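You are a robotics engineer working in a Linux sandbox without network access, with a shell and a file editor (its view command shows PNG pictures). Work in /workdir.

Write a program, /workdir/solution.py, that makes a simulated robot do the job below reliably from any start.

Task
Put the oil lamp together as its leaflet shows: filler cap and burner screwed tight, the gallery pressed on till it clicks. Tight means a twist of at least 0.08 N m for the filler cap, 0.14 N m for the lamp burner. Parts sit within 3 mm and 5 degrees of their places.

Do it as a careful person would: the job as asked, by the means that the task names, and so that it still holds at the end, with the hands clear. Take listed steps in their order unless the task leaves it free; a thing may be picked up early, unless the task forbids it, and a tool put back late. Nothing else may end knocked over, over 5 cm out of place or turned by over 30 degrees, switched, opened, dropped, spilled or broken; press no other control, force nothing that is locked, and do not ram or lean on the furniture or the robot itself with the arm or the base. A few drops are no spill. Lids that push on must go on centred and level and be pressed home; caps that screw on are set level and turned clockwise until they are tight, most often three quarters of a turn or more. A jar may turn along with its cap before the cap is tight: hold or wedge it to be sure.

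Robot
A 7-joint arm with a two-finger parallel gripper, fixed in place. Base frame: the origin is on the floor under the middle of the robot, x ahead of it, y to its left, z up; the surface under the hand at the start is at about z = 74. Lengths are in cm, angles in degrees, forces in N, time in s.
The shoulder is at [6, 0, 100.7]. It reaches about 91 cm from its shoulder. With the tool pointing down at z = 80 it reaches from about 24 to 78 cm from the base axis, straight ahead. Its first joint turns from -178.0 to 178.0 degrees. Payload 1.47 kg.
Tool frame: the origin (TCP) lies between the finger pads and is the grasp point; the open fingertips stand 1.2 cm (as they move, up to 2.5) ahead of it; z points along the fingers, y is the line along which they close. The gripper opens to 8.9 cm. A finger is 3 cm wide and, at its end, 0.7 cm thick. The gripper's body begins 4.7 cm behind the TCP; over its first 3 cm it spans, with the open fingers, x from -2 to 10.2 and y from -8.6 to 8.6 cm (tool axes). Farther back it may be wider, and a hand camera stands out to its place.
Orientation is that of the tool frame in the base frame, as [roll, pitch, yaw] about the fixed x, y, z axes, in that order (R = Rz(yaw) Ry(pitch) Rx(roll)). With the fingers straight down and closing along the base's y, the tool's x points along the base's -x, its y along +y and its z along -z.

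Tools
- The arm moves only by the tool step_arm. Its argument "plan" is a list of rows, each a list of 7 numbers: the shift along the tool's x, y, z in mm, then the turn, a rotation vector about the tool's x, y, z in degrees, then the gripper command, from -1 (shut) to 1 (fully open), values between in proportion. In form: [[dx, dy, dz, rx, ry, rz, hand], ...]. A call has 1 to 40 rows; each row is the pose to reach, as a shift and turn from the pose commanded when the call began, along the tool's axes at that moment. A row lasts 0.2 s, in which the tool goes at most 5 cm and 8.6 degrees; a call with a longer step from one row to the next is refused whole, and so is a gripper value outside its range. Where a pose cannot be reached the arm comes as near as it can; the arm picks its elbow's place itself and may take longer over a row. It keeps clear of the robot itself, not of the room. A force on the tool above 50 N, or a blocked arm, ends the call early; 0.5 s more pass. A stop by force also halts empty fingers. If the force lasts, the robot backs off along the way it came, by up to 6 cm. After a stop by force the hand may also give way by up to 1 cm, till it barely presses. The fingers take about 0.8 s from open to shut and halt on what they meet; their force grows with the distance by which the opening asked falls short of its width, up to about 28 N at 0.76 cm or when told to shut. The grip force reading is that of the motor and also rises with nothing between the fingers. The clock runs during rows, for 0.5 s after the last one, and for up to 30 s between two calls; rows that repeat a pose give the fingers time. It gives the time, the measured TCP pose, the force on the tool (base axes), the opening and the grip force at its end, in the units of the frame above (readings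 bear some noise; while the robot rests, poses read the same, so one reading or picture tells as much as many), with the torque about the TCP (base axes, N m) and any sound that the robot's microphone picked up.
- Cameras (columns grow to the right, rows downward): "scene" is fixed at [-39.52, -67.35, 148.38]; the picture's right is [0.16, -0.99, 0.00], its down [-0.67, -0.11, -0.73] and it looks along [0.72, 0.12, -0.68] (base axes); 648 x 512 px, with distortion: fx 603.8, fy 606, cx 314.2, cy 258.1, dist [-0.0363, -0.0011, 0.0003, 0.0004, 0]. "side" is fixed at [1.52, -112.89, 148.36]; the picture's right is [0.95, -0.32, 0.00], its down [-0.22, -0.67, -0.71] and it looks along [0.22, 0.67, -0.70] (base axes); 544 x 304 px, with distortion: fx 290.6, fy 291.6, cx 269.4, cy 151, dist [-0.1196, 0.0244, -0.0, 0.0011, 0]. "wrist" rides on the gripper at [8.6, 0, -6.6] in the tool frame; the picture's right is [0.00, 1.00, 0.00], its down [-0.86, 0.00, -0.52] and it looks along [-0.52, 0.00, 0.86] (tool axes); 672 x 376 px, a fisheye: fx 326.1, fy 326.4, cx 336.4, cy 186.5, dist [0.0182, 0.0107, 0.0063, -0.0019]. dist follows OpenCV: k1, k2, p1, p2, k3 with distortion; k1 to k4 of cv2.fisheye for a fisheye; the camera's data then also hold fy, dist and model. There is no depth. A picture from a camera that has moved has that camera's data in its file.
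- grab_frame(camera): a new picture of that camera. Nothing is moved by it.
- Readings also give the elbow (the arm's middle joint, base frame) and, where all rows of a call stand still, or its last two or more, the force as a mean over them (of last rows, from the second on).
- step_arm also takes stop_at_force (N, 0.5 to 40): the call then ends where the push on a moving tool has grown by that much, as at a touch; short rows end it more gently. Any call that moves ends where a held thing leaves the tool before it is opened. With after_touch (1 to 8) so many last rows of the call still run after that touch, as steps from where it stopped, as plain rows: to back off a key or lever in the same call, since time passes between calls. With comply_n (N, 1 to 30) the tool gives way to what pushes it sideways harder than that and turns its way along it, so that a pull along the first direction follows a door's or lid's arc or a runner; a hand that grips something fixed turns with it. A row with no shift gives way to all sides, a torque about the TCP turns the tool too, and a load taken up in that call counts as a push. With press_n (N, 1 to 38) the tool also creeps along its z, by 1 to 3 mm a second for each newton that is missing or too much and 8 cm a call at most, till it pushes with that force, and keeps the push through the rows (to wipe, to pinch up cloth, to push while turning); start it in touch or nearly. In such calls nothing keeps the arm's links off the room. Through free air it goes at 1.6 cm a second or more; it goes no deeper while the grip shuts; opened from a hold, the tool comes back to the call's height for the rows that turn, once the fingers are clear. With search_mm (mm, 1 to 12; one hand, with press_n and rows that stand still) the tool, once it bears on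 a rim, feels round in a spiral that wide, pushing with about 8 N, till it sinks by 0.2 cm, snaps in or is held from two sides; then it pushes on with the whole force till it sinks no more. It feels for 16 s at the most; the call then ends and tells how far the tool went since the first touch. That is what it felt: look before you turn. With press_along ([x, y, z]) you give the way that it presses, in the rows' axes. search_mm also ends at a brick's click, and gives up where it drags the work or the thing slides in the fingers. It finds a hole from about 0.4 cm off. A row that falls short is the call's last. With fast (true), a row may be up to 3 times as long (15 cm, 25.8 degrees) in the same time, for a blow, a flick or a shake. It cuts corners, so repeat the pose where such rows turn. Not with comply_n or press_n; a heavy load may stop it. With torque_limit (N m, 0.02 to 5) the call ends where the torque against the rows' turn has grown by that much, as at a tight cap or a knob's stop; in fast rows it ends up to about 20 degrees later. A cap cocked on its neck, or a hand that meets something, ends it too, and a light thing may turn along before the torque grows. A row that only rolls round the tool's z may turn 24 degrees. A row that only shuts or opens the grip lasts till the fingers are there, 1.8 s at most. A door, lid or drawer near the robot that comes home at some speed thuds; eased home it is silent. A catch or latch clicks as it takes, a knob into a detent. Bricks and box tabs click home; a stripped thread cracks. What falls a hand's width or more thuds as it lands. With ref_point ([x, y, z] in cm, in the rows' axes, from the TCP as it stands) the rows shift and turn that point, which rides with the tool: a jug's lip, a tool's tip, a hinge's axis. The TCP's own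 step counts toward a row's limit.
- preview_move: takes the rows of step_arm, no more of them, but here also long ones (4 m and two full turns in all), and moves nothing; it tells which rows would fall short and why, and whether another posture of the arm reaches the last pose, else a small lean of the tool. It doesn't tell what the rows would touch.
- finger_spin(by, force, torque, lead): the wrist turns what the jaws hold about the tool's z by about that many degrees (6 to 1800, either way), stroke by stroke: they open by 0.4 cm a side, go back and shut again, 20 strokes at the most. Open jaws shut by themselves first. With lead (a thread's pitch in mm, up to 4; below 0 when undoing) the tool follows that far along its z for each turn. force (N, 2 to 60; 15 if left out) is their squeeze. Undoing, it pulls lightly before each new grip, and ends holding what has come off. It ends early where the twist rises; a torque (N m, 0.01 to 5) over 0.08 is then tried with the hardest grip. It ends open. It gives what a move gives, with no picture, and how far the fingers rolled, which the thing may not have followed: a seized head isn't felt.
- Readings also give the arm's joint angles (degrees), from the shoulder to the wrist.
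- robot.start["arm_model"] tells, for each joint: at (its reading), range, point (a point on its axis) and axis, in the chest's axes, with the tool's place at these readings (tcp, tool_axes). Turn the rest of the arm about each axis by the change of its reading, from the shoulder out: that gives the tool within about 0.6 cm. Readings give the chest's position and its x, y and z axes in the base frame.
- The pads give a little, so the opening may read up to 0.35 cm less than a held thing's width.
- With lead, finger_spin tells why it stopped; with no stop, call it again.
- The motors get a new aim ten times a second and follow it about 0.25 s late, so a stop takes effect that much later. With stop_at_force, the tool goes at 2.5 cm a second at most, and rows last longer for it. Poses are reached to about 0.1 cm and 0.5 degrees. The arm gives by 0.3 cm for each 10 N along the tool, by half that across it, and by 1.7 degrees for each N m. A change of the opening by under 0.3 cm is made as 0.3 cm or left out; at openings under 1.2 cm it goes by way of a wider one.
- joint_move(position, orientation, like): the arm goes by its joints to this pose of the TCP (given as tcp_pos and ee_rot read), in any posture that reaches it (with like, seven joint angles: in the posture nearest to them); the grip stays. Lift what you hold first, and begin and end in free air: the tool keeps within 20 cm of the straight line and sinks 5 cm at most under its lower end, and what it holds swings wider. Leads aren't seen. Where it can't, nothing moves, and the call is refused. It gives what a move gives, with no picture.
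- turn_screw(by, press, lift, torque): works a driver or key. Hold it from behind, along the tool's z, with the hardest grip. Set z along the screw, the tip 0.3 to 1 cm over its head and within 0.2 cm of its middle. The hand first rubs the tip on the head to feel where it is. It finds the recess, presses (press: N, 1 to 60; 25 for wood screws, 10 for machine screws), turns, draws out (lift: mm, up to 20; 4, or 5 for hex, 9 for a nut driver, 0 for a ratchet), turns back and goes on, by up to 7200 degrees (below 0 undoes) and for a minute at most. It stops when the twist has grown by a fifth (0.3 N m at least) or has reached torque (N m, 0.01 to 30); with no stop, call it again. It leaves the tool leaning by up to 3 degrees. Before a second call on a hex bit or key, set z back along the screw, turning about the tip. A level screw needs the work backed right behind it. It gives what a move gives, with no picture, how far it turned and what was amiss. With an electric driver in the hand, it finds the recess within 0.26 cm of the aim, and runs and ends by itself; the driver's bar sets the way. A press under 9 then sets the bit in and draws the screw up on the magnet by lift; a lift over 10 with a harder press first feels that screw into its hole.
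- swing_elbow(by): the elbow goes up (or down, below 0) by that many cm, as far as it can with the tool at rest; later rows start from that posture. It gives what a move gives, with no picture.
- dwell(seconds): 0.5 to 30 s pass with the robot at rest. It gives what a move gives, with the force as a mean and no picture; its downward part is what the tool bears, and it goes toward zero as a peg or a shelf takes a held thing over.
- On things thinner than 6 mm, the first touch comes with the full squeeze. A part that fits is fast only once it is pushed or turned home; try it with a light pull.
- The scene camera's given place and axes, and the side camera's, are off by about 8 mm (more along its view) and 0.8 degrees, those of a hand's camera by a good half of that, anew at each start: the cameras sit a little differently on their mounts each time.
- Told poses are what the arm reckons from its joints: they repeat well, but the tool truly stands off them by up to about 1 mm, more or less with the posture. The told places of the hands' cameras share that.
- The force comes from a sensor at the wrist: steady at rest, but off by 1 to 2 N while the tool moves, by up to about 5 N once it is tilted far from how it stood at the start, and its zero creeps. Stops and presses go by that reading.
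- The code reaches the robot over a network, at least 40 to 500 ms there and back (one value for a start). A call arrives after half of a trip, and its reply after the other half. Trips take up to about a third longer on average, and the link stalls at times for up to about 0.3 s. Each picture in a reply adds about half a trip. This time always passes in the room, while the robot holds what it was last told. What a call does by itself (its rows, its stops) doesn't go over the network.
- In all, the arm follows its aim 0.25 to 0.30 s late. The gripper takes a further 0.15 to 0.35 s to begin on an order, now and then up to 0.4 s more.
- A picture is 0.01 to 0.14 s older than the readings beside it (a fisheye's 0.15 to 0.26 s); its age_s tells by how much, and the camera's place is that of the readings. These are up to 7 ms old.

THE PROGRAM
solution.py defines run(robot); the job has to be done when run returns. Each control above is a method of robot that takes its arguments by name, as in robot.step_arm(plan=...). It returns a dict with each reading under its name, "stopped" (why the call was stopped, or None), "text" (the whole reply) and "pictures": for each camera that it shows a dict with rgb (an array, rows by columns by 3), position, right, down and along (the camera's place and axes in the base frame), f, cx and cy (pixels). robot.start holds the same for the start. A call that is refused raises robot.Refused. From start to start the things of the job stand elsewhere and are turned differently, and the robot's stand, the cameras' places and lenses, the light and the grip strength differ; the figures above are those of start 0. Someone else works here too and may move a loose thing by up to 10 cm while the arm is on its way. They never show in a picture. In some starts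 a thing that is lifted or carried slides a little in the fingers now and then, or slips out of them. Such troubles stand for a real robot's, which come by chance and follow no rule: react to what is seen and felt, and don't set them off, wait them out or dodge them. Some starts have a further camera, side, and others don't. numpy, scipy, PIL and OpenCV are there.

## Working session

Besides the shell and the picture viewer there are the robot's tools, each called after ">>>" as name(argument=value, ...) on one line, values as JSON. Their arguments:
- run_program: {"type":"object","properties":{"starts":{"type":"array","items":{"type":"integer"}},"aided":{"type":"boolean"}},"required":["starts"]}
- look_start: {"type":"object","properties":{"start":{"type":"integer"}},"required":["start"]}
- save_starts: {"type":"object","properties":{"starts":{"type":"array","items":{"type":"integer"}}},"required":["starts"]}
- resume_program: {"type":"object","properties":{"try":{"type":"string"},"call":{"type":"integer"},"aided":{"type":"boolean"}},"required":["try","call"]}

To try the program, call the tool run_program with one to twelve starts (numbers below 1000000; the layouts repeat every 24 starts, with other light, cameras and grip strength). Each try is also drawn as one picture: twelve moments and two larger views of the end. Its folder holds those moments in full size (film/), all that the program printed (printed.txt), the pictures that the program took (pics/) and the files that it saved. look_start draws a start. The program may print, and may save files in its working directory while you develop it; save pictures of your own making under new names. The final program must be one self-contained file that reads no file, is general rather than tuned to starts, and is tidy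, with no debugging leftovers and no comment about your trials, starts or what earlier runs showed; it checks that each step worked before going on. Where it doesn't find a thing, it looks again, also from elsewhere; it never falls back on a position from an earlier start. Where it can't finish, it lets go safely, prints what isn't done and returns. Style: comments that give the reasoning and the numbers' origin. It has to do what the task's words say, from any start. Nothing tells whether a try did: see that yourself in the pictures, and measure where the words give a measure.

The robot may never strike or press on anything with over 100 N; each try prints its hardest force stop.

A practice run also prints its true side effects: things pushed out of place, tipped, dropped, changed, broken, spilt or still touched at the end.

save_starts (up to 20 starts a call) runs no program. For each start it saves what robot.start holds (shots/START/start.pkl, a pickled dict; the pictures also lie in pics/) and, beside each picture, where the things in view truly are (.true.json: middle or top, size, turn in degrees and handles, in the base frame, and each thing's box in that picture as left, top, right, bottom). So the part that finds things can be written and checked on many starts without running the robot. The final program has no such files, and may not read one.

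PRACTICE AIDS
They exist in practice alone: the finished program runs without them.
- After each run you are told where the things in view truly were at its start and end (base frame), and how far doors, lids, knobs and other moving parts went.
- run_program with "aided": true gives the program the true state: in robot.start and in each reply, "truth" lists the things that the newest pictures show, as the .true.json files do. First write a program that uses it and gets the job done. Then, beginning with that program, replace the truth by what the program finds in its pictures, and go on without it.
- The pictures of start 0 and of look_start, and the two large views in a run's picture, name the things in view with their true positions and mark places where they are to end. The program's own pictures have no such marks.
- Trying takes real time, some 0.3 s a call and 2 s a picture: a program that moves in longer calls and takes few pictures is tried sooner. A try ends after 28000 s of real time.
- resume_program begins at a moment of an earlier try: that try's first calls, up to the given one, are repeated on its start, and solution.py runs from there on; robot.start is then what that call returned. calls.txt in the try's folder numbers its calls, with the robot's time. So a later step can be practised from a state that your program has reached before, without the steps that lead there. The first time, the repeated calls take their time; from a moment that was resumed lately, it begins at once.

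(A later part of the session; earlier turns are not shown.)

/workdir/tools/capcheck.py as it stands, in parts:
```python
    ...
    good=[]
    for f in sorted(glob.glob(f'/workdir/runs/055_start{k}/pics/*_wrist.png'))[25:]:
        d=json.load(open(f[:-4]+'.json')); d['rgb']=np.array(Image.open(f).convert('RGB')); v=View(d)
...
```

>>> run_program(starts=[235,236,237,238,239,240,241,242,243,244,245,258])

```text
start 235: the program ran to its end; ended at 780 s after 446 calls; force stops 0; side effects: none; picture: runs/058_start235/film.png
truly, at the start (base frame, cm): lamp font middle [64.4, -15.0, 80.8], turned 120.0 degrees; tube wick middle [57.2, 13.2, 77.0], turned 21.0 degrees; shade ring middle [69.4, 22.7, 75.9], turned -67.0 degrees; flame spreader middle [75.5, 8.6, 76.7], turned 149.0 degrees; lamp chimney middle [65.7, -35.0, 82.2], turned -96.0 degrees; lamp shade middle [68.4, -49.7, 79.5], turned 135.0 degrees; dust cover middle [51.5, -42.4, 76.4], turned -152.0 degrees; filler cap middle [53.1, 17.5, 75.9], turned -171.0 degrees; lamp burner middle [52.2, 3.2, 77.3], turned -88.0 degrees; chimney gallery middle [63.9, 1.3, 76.5], turned -90.0 degrees
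truly, at the end (base frame, cm): lamp font middle [64.4, -14.9, 80.8], turned 120.0 degrees; tube wick middle [64.5, -14.9, 85.8], turned -11.0 degrees; shade ring middle [64.5, -14.9, 85.1], turned -101.0 degrees; flame spreader middle [64.5, -14.9, 87.7], turned 117.0 degrees; lamp chimney middle [64.4, -15.0, 93.3], turned -75.0 degrees; lamp shade middle [64.5, -14.9, 89.6], turned 162.0 degrees; dust cover middle [64.5, -15.0, 101.2], turned -124.0 degrees; filler cap middle [62.1, -10.9, 83.1], turned 142.0 degrees; lamp burner middle [64.4, -14.9, 85.0], turned -107.0 degrees; chimney gallery middle [64.4, -14.9, 86.1], turned -84.0 degrees; burner board middle [63.4, 9.8, 75.3], turned -90.0 degrees
shade ring: it slipped out of the fingers
The lamp is together.

start 236: the program ran to its end; ended at 647 s after 391 calls; force stops 0; side effects: none; picture: runs/058_start236/film.png
truly, at the start (base frame, cm): lamp font middle [71.1, -4.8, 80.8], turned 96.0 degrees; tube wick middle [58.8, 20.4, 77.0], turned -10.0 degrees; shade ring middle [71.6, 26.9, 75.9], turned -107.0 degrees; flame spreader middle [71.7, 13.0, 76.7], turned 113.0 degrees; lamp chimney middle [53.1, -29.1, 82.2], turned 172.0 degrees; lamp shade middle [69.4, -27.8, 79.5], turned -35.0 degrees; dust cover middle [65.9, -41.2, 76.4], turned -137.0 degrees; filler cap middle [57.7, 25.8, 75.9], turned 155.0 degrees; lamp burner middle [51.9, 11.6, 77.1], turned 98.0 degrees; chimney gallery middle [66.5, 11.4, 76.5], turned -89.0 degrees; burner board middle [65.8, 19.9, 75.3], turned -89.0 degrees
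truly, at the end (base frame, cm): lamp font middle [71.0, -4.8, 80.8], turned 97.0 degrees; tube wick middle [71.0, -4.8, 85.8], turned -65.0 degrees; shade ring middle [71.0, -4.7, 85.1], turned -117.0 degrees; flame spreader middle [71.0, -4.8, 87.7], turned 105.0 degrees; lamp chimney middle [71.0, -4.8, 93.3], turned -160.0 degrees; lamp shade middle [71.0, -4.8, 89.6], turned -10.0 degrees; dust cover middle [71.1, -4.8, 101.2], turned -103.0 degrees; filler cap middle [70.5, -0.1, 83.1], turned 167.0 degrees; lamp burner middle [71.0, -4.8, 85.0], turned 13.0 degrees; chimney gallery middle [71.0, -4.8, 86.1], turned -86.0 degrees; burner board middle [65.8, 19.9, 75.3], turned -89.0 degrees; shade board middle [63.8, -28.6, 74.5], turned -95.0 degrees
The lamp is together.

start 237: the program ran to its end; ended at 792 s after 435 calls; force stops 0; side effects: none; picture: runs/058_start237/film.png
truly, at the start (base frame, cm): lamp font middle [35.3, -53.9, 80.8], turned -139.0 degrees; tube wick middle [60.4, -44.5, 77.0], turned 24.0 degrees; shade ring middle [67.5, -32.3, 75.9], turned 3.0 degrees; flame spreader middle [56.9, -40.3, 76.7], turned 102.0 degrees; lamp chimney middle [6.2, -71.2, 82.2], turned -128.0 degrees; lamp shade middle [26.1, -71.4, 79.5], turned -107.0 degrees; dust cover middle [11.0, -64.0, 76.4], turned -26.0 degrees; filler cap middle [42.5, -28.1, 74.9], turned 113.0 degrees; lamp burner middle [47.9, -35.3, 77.3], turned 128.0 degrees; chimney gallery middle [50.6, -45.4, 76.5], turned -147.0 degrees; shade board middle [18.1, -73.3, 74.5], turned -137.0 degrees; burner board middle [55.9, -38.0, 75.3], turned -139.0 degrees
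truly, at the end (base frame, cm): lamp font middle [35.2, -54.0, 80.8], turned -139.0 degrees; tube wick middle [35.3, -54.0, 85.8], turned 8.0 degrees; shade ring middle [35.3, -54.0, 85.1], turned -37.0 degrees; flame spreader middle [35.2, -54.0, 87.7], turned 75.0 degrees; lamp chimney middle [35.3, -54.0, 93.3], turned -102.0 degrees; lamp shade middle [35.3, -54.0, 89.6], turned -6.0 degrees; dust cover middle [35.3, -54.1, 101.2], turned -17.0 degrees; filler cap middle [31.7, -57.0, 83.1], turned -7.0 degrees; lamp burner middle [35.2, -54.0, 85.0], turned 113.0 degrees; chimney gallery middle [35.2, -54.0, 86.1], turned -164.0 degrees
The lamp is together.

start 238: the program ran to its end; ended at 757 s after 440 calls; force stops 0; side effects: none; picture: runs/058_start238/film.png
truly, at the start (base frame, cm): lamp font middle [68.7, -4.3, 80.8], turned 65.0 degrees; tube wick middle [58.2, 21.5, 77.0], turned 4.0 degrees; shade ring middle [63.0, 33.8, 75.9], turned 151.0 degrees; flame spreader middle [73.0, 14.9, 76.7], turned -66.0 degrees; lamp chimney middle [57.6, -41.1, 82.2], turned 58.0 degrees; lamp shade middle [71.6, -35.8, 79.5], turned 70.0 degrees; dust cover middle [53.2, -28.4, 76.4], turned 36.0 degrees; filler cap middle [48.7, 20.1, 74.9], turned -130.0 degrees; lamp burner middle [56.6, 12.5, 77.3], turned -90.0 degrees; chimney gallery middle [65.6, 11.1, 76.5], turned -90.0 degrees; shade board middle [64.0, -29.6, 74.5], turned -96.0 degrees
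truly, at the end (base frame, cm): lamp font middle [68.7, -4.3, 80.8], turned 65.0 degrees; tube wick middle [68.8, -4.3, 85.8], turned -21.0 degrees; shade ring middle [68.7, -4.3, 85.1], turned 120.0 degrees; flame spreader middle [68.8, -4.3, 87.7], turned -73.0 degrees; lamp chimney middle [68.7, -4.3, 93.3], turned 48.0 degrees; lamp shade middle [68.7, -4.2, 89.6], turned 102.0 degrees; dust cover middle [68.7, -4.2, 101.2], turned 72.0 degrees; filler cap middle [70.7, -0.1, 83.1], turned -13.0 degrees; lamp burner middle [68.7, -4.3, 85.0], turned -99.0 degrees; chimney gallery middle [68.7, -4.3, 86.1], turned -73.0 degrees; burner board middle [65.1, 19.6, 75.3], turned -90.0 degrees
The lamp is together.

start 239: the program ran to its end; ended at 804 s after 443 calls; force stops 0; side effects: none; picture: runs/058_start239/film.png
truly, at the start (base frame, cm): lamp font middle [68.9, -16.2, 80.8], turned -119.0 degrees; tube wick middle [49.8, 3.1, 75.2], turned -84.0 degrees; shade ring middle [64.3, 24.2, 75.9], turned 106.0 degrees; flame spreader middle [56.3, 8.1, 76.7], turned -153.0 degrees; lamp chimney middle [54.9, -52.8, 82.2], turned -141.0 degrees; lamp shade middle [72.0, -48.2, 79.5], turned -154.0 degrees; dust cover middle [56.9, -35.3, 76.4], turned -170.0 degrees; filler cap middle [63.5, 11.0, 75.9], turned 25.0 degrees; lamp burner middle [73.3, 11.9, 77.3], turned 161.0 degrees; chimney gallery middle [66.0, 3.9, 76.5], turned -84.0 degrees
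truly, at the end (base frame, cm): lamp font middle [68.8, -16.3, 80.8], turned -119.0 degrees; tube wick middle [68.8, -16.3, 85.8], turned -113.0 degrees; shade ring middle [68.9, -16.2, 85.1], turned 58.0 degrees; flame spreader middle [68.9, -16.3, 87.7], turned 177.0 degrees; lamp chimney middle [68.9, -16.2, 93.3], turned -113.0 degrees; lamp shade middle [68.8, -16.2, 89.6], turned -141.0 degrees; dust cover middle [69.0, -16.2, 101.2], turned -146.0 degrees; filler cap middle [66.5, -20.4, 83.1], turned 76.0 degrees; lamp burner middle [68.8, -16.3, 85.0], turned 151.0 degrees; chimney gallery middle [68.8, -16.3, 86.1], turned -109.0 degrees
wick: it is no longer where it was seen
The lamp is together.

start 240: the program ran to its end; ended at 1204 s after 617 calls; force stops 0; side effects: none; picture: runs/058_start240/film.png
truly, at the start (base frame, cm): lamp font middle [40.2, -46.8, 80.8], turned -34.0 degrees; tube wick middle [45.9, -22.8, 75.1], turned -125.0 degrees; shade ring middle [68.7, -25.3, 75.9], turned -124.0 degrees; flame spreader middle [65.4, -36.7, 76.7], turned -100.0 degrees; lamp chimney middle [5.1, -50.5, 76.5], turned 70.0 degrees; lamp shade middle [26.5, -74.7, 79.5], turned -84.0 degrees; dust cover middle [24.2, -56.3, 76.4], turned -75.0 degrees; filler cap middle [62.5, -16.0, 75.9], turned 90.0 degrees; lamp burner middle [52.4, -29.9, 77.3], turned 43.0 degrees; chimney gallery middle [57.6, -34.7, 76.5], turned -124.0 degrees; burner board middle [61.9, -27.4, 75.3], turned -124.0 degrees
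truly, at the end (base frame, cm): lamp font middle [40.6, -46.7, 80.8], turned -30.0 degrees; tube wick middle [40.7, -46.7, 85.8], turned -180.0 degrees; shade ring middle [40.7, -46.6, 85.1], turned -161.0 degrees; flame spreader middle [40.7, -46.7, 87.7], turned -141.0 degrees; lamp chimney middle [40.7, -46.7, 93.3], turned 122.0 degrees; lamp shade middle [40.7, -46.7, 89.6], turned -157.0 degrees; dust cover middle [40.8, -46.7, 101.2], turned -51.0 degrees; lamp burner middle [40.6, -46.7, 85.0], turned 24.0 degrees; chimney gallery middle [40.6, -46.7, 86.1], turned -152.0 degrees
shade ring: it slipped out of the fingers
flame spreader: it is no longer where it was seen
The lamp is together.

start 241: the program ran to its end; ended at 740 s after 431 calls; force stops 0; side effects: none; picture: runs/058_start241/film.png
truly, at the start (base frame, cm): lamp font middle [65.9, -4.7, 80.8], turned -162.0 degrees; tube wick middle [73.4, 13.8, 77.0], turned 68.0 degrees; shade ring middle [71.1, 29.6, 75.9], turned 86.0 degrees; flame spreader middle [51.7, 22.6, 76.7], turned 163.0 degrees; lamp chimney middle [51.3, -37.4, 82.2], turned 69.0 degrees; lamp shade middle [71.3, -25.5, 79.5], turned -20.0 degrees; dust cover middle [67.2, -42.6, 76.4], turned 97.0 degrees; filler cap middle [57.5, 26.0, 75.9], turned 156.0 degrees; lamp burner middle [51.8, 33.6, 77.3], turned 118.0 degrees; chimney gallery middle [64.7, 14.2, 76.5], turned -81.0 degrees; shade board middle [63.7, -32.2, 74.5], turned -93.0 degrees; burner board middle [62.6, 23.2, 75.3], turned -95.0 degrees
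truly, at the end (base frame, cm): lamp font middle [65.8, -4.7, 80.8], turned -162.0 degrees; tube wick middle [65.9, -4.7, 85.8], turned 50.0 degrees; shade ring middle [65.8, -4.7, 85.1], turned 77.0 degrees; flame spreader middle [65.8, -4.7, 87.7], turned 134.0 degrees; lamp chimney middle [65.9, -4.7, 93.3], turned 103.0 degrees; lamp shade middle [65.9, -4.8, 89.5], turned -1.0 degrees; dust cover middle [66.0, -4.7, 101.2], turned 139.0 degrees; filler cap middle [61.4, -6.1, 83.1], turned 151.0 degrees; lamp burner middle [65.8, -4.7, 85.0], turned 64.0 degrees; chimney gallery middle [65.8, -4.7, 86.1], turned -89.0 degrees
gallery: it is no longer where it was seen
The lamp is together.

start 242: the program ran to its end; ended at 745 s after 409 calls; force stops 0; side effects: none; picture: runs/058_start242/film.png
truly, at the start (base frame, cm): lamp font middle [71.1, -4.7, 80.8], turned -84.0 degrees; tube wick middle [54.4, 28.9, 77.0], turned 65.0 degrees; shade ring middle [65.9, 33.2, 75.9], turned 16.0 degrees; flame spreader middle [72.7, 13.3, 76.7], turned 23.0 degrees; lamp chimney middle [53.0, -38.7, 82.2], turned -109.0 degrees; lamp shade middle [55.7, -22.5, 79.5], turned 102.0 degrees; dust cover middle [63.8, -38.0, 76.4], turned -69.0 degrees; filler cap middle [64.6, 21.2, 75.9], turned -168.0 degrees; lamp burner middle [50.5, 16.5, 77.1], turned 128.0 degrees; chimney gallery middle [77.3, 19.5, 76.5], turned 83.0 degrees; shade board middle [63.0, -30.3, 74.5], turned -81.0 degrees
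truly, at the end (base frame, cm): lamp font middle [71.1, -4.8, 80.8], turned -85.0 degrees; tube wick middle [71.2, -4.7, 85.8], turned 36.0 degrees; shade ring middle [71.2, -4.8, 85.1], turned -20.0 degrees; flame spreader middle [71.1, -4.8, 87.7], turned 8.0 degrees; lamp chimney middle [71.2, -4.8, 93.3], turned -72.0 degrees; lamp shade middle [71.3, -4.8, 89.6], turned 129.0 degrees; dust cover middle [71.3, -4.8, 101.2], turned -34.0 degrees; filler cap middle [71.5, -9.4, 83.1], turned 89.0 degrees; lamp burner middle [71.1, -4.8, 85.0], turned 29.0 degrees; chimney gallery middle [71.1, -4.8, 86.1], turned 72.0 degrees; burner board middle [64.4, 19.8, 75.3], turned -87.0 degrees
The lamp is together.

start 243: the program ran to its end; ended at 754 s after 439 calls; force stops 0; side effects: none; picture: runs/058_start243/film.png
truly, at the start (base frame, cm): lamp font middle [45.3, -52.1, 80.8], turned -36.0 degrees; tube wick middle [56.8, -23.8, 77.0], turned 16.0 degrees; shade ring middle [72.5, -25.0, 75.9], turned -57.0 degrees; flame spreader middle [64.2, -39.1, 76.7], turned -47.0 degrees; lamp chimney middle [8.0, -67.5, 82.2], turned 33.0 degrees; lamp shade middle [27.1, -73.0, 79.5], turned -136.0 degrees; dust cover middle [17.4, -57.4, 76.4], turned -103.0 degrees; filler cap middle [63.0, -17.2, 75.9], turned 166.0 degrees; lamp burner middle [48.1, -27.5, 77.3], turned -24.0 degrees; chimney gallery middle [58.5, -37.9, 76.5], turned -35.0 degrees
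truly, at the end (base frame, cm): lamp font middle [43.3, -49.3, 80.8], turned -35.0 degrees; tube wick middle [43.3, -49.4, 85.8], turned -20.0 degrees; shade ring middle [43.3, -49.3, 85.1], turned -80.0 degrees; flame spreader middle [43.3, -49.4, 87.7], turned -61.0 degrees; lamp chimney middle [43.4, -49.3, 93.3], turned 64.0 degrees; lamp shade middle [43.3, -49.4, 89.6], turned 166.0 degrees; dust cover middle [43.4, -49.4, 101.2], turned -105.0 degrees; filler cap middle [47.1, -52.1, 83.1], turned 160.0 degrees; lamp burner middle [43.3, -49.3, 85.0], turned -40.0 degrees; chimney gallery middle [43.3, -49.3, 86.1], turned -64.0 degrees
The lamp is together.

start 244: the program ran to its end; ended at 840 s after 448 calls; force stops 0; side effects: none; picture: runs/058_start244/film.png
truly, at the start (base frame, cm): lamp font middle [39.6, -51.0, 80.8], turned -47.0 degrees; tube wick middle [59.3, -29.9, 77.0], turned 53.0 degrees; shade ring middle [74.2, -33.5, 75.9], turned -104.0 degrees; flame spreader middle [60.2, -43.6, 75.8], turned -10.0 degrees; lamp chimney middle [20.3, -61.5, 82.2], turned 38.0 degrees; lamp shade middle [27.5, -78.0, 79.5], turned -133.0 degrees; dust cover middle [16.2, -68.2, 76.4], turned -36.0 degrees; filler cap middle [58.9, -21.4, 75.9], turned -42.0 degrees; lamp burner middle [51.6, -34.0, 77.3], turned -137.0 degrees; chimney gallery middle [58.0, -38.6, 76.5], turned -129.0 degrees; burner board middle [62.5, -35.3, 75.3], turned -137.0 degrees
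truly, at the end (base frame, cm): lamp font middle [39.6, -51.0, 80.8], turned -46.0 degrees; tube wick middle [39.6, -51.0, 85.8], turned 18.0 degrees; shade ring middle [39.6, -51.0, 85.1], turned -86.0 degrees; flame spreader middle [39.5, -50.9, 87.7], turned 39.0 degrees; lamp chimney middle [39.6, -50.9, 93.3], turned 57.0 degrees; lamp shade middle [39.7, -51.1, 89.6], turned -112.0 degrees; dust cover middle [39.7, -50.9, 101.2], turned -10.0 degrees; filler cap middle [42.8, -54.4, 83.1], turned -65.0 degrees; lamp burner middle [39.6, -51.0, 85.0], turned -169.0 degrees; chimney gallery middle [39.6, -51.0, 86.1], turned -136.0 degrees
The lamp is together.

start 245: the program ran to its end; ended at 796 s after 397 calls; force stops 0; side effects: none; picture: runs/058_start245/film.png
truly, at the start (base frame, cm): lamp font middle [68.4, -5.4, 80.8], turned -62.0 degrees; tube wick middle [54.3, 29.2, 77.0], turned 96.0 degrees; shade ring middle [70.8, 25.0, 75.9], turned -90.0 degrees; flame spreader middle [60.9, 20.8, 76.7], turned 91.0 degrees; lamp chimney middle [55.3, -29.6, 82.2], turned -163.0 degrees; lamp shade middle [51.0, -44.3, 79.1], turned 135.0 degrees; dust cover middle [67.9, -39.1, 76.4], turned -40.0 degrees; filler cap middle [76.5, 12.6, 75.9], turned 137.0 degrees; lamp burner middle [52.1, 14.4, 77.1], turned -63.0 degrees; chimney gallery middle [66.8, 13.8, 76.5], turned -13.0 degrees; shade board middle [63.8, -29.6, 74.5], turned -91.0 degrees; burner board middle [66.3, 19.5, 75.3], turned -90.0 degrees
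truly, at the end (base frame, cm): lamp font middle [68.5, -5.4, 80.8], turned -62.0 degrees; tube wick middle [68.5, -5.4, 85.8], turned 58.0 degrees; shade ring middle [68.4, -5.4, 85.1], turned -120.0 degrees; flame spreader middle [68.5, -5.4, 87.7], turned 70.0 degrees; lamp chimney middle [68.5, -5.4, 93.3], turned -119.0 degrees; lamp shade middle [68.5, -5.4, 89.6], turned -172.0 degrees; dust cover middle [68.6, -5.5, 101.2], turned -12.0 degrees; filler cap middle [70.7, -9.5, 83.0], turned 45.0 degrees; lamp burner middle [68.5, -5.4, 85.0], turned -41.0 degrees; chimney gallery middle [68.5, -5.4, 86.1], turned -20.0 degrees
The lamp is together.

start 258: the program ran to its end; ended at 891 s after 508 calls; force stops 0; side effects: none; picture: runs/058_start258/film.png
truly, at the start (base frame, cm): lamp font middle [43.9, -59.5, 80.8], turned 136.0 degrees; tube wick middle [58.0, -22.6, 77.0], turned 114.0 degrees; shade ring middle [68.5, -32.7, 75.9], turned 110.0 degrees; flame spreader middle [60.1, -48.1, 76.7], turned -6.0 degrees; lamp chimney middle [5.9, -67.3, 82.2], turned -159.0 degrees; lamp shade middle [18.1, -79.0, 79.5], turned -26.0 degrees; dust cover middle [11.7, -61.6, 76.4], turned 40.0 degrees; filler cap middle [52.4, -15.7, 74.9], turned -120.0 degrees; lamp burner middle [40.7, -30.4, 77.1], turned 79.0 degrees; chimney gallery middle [50.6, -41.3, 76.5], turned -135.0 degrees; burner board middle [56.2, -35.0, 75.3], turned -135.0 degrees
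truly, at the end (base frame, cm): lamp font middle [42.2, -56.6, 80.8], turned 134.0 degrees; tube wick middle [42.3, -56.6, 85.8], turned 74.0 degrees; shade ring middle [42.2, -56.7, 85.1], turned 78.0 degrees; flame spreader middle [42.2, -56.6, 87.7], turned -17.0 degrees; lamp chimney middle [42.3, -56.7, 93.3], turned -126.0 degrees; lamp shade middle [42.2, -56.7, 89.6], turned -5.0 degrees; dust cover middle [42.3, -56.8, 101.2], turned 70.0 degrees; filler cap middle [38.9, -53.2, 83.1], turned -37.0 degrees; lamp burner middle [42.2, -56.6, 85.0], turned -20.0 degrees; chimney gallery middle [42.2, -56.6, 86.1], turned -151.0 degrees; burner board middle [56.2, -35.0, 75.3], turned -135.0 degrees
The lamp is together.
```

```bash
cd /workdir; sed -i 's/^ENDS=.*/ENDS={240:(40.6,-46.7,-30)}/; s/055_start/058_start/' tools/capcheck.py; python3 tools/capcheck.py; md5sum solution.py runs/058_start*/solution.py | awk '{print $1}' | sort | uniq -c
```

```text
240 [('190', False), ('193', False), ('218', True), ('221', True), ('228', True), ('270', True), ('287', True), ('309', True), ('322', True), ('330', True), ('359', True), ('362', True), ('368', True), ('383', True), ('386', True), ('394', True), ('407', True), ('427', True), ('447', True), ('454', True), ('526', True), ('529', True), ('536', True), ('596', True), ('599', True), ('605', True), ('651', True), ('654', True), ('659', True)]
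     13 8bce735e77441a01f1e19b3dd9ae0bb8
```

View /workdir/v/caps.png

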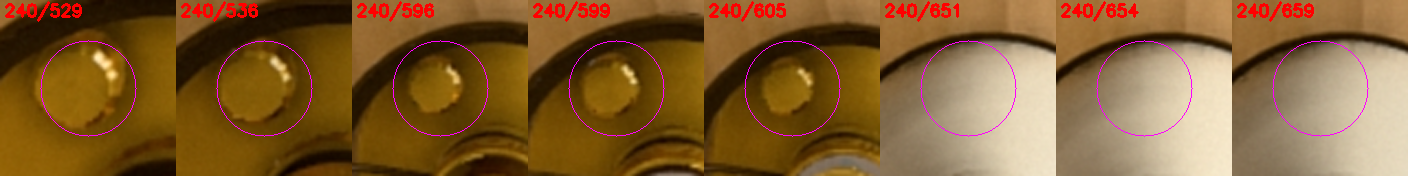

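View /workdir/runs/058_start240/film.png

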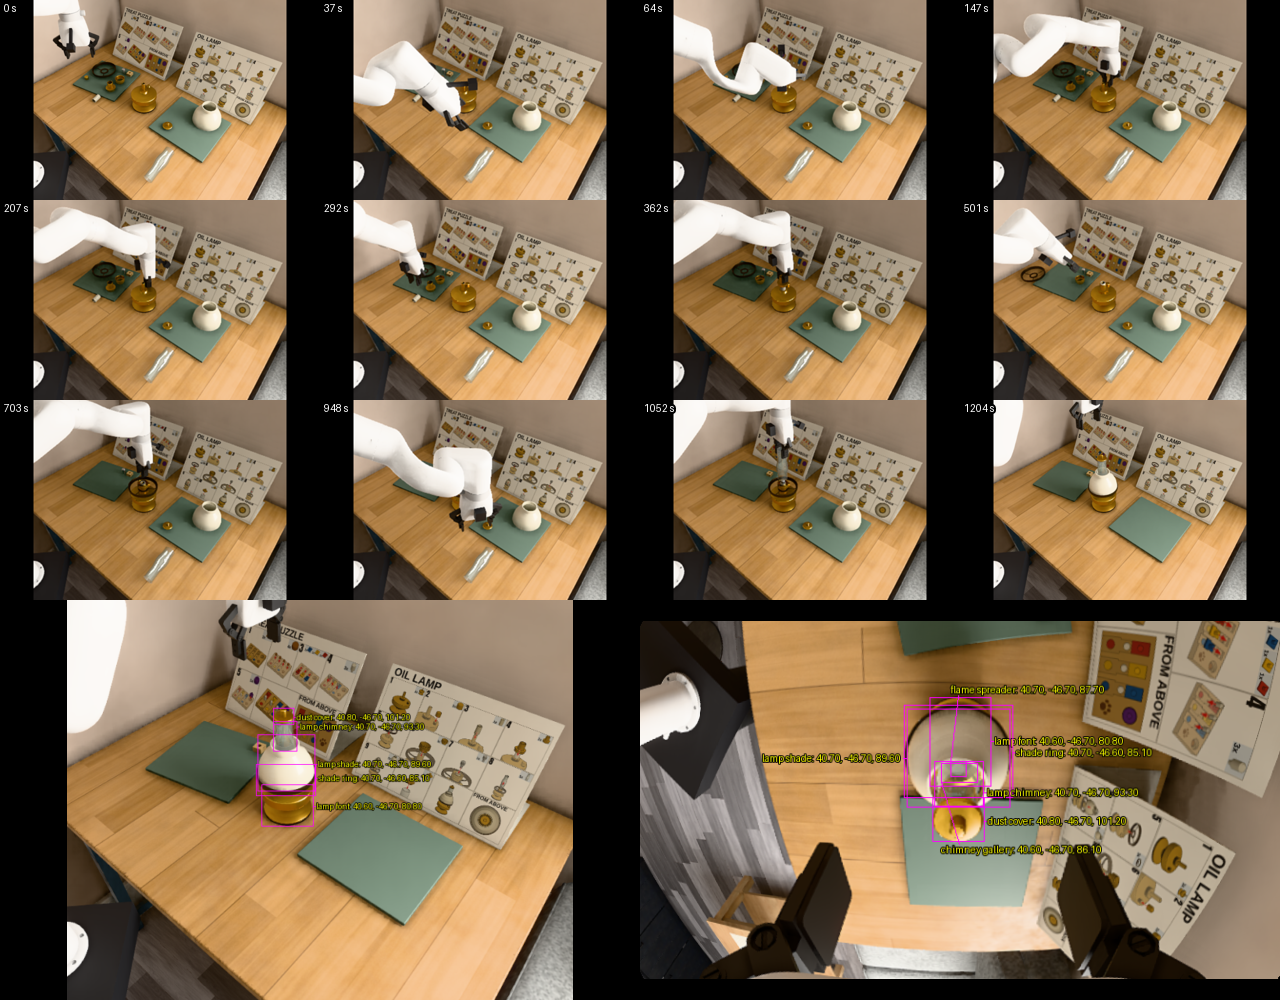

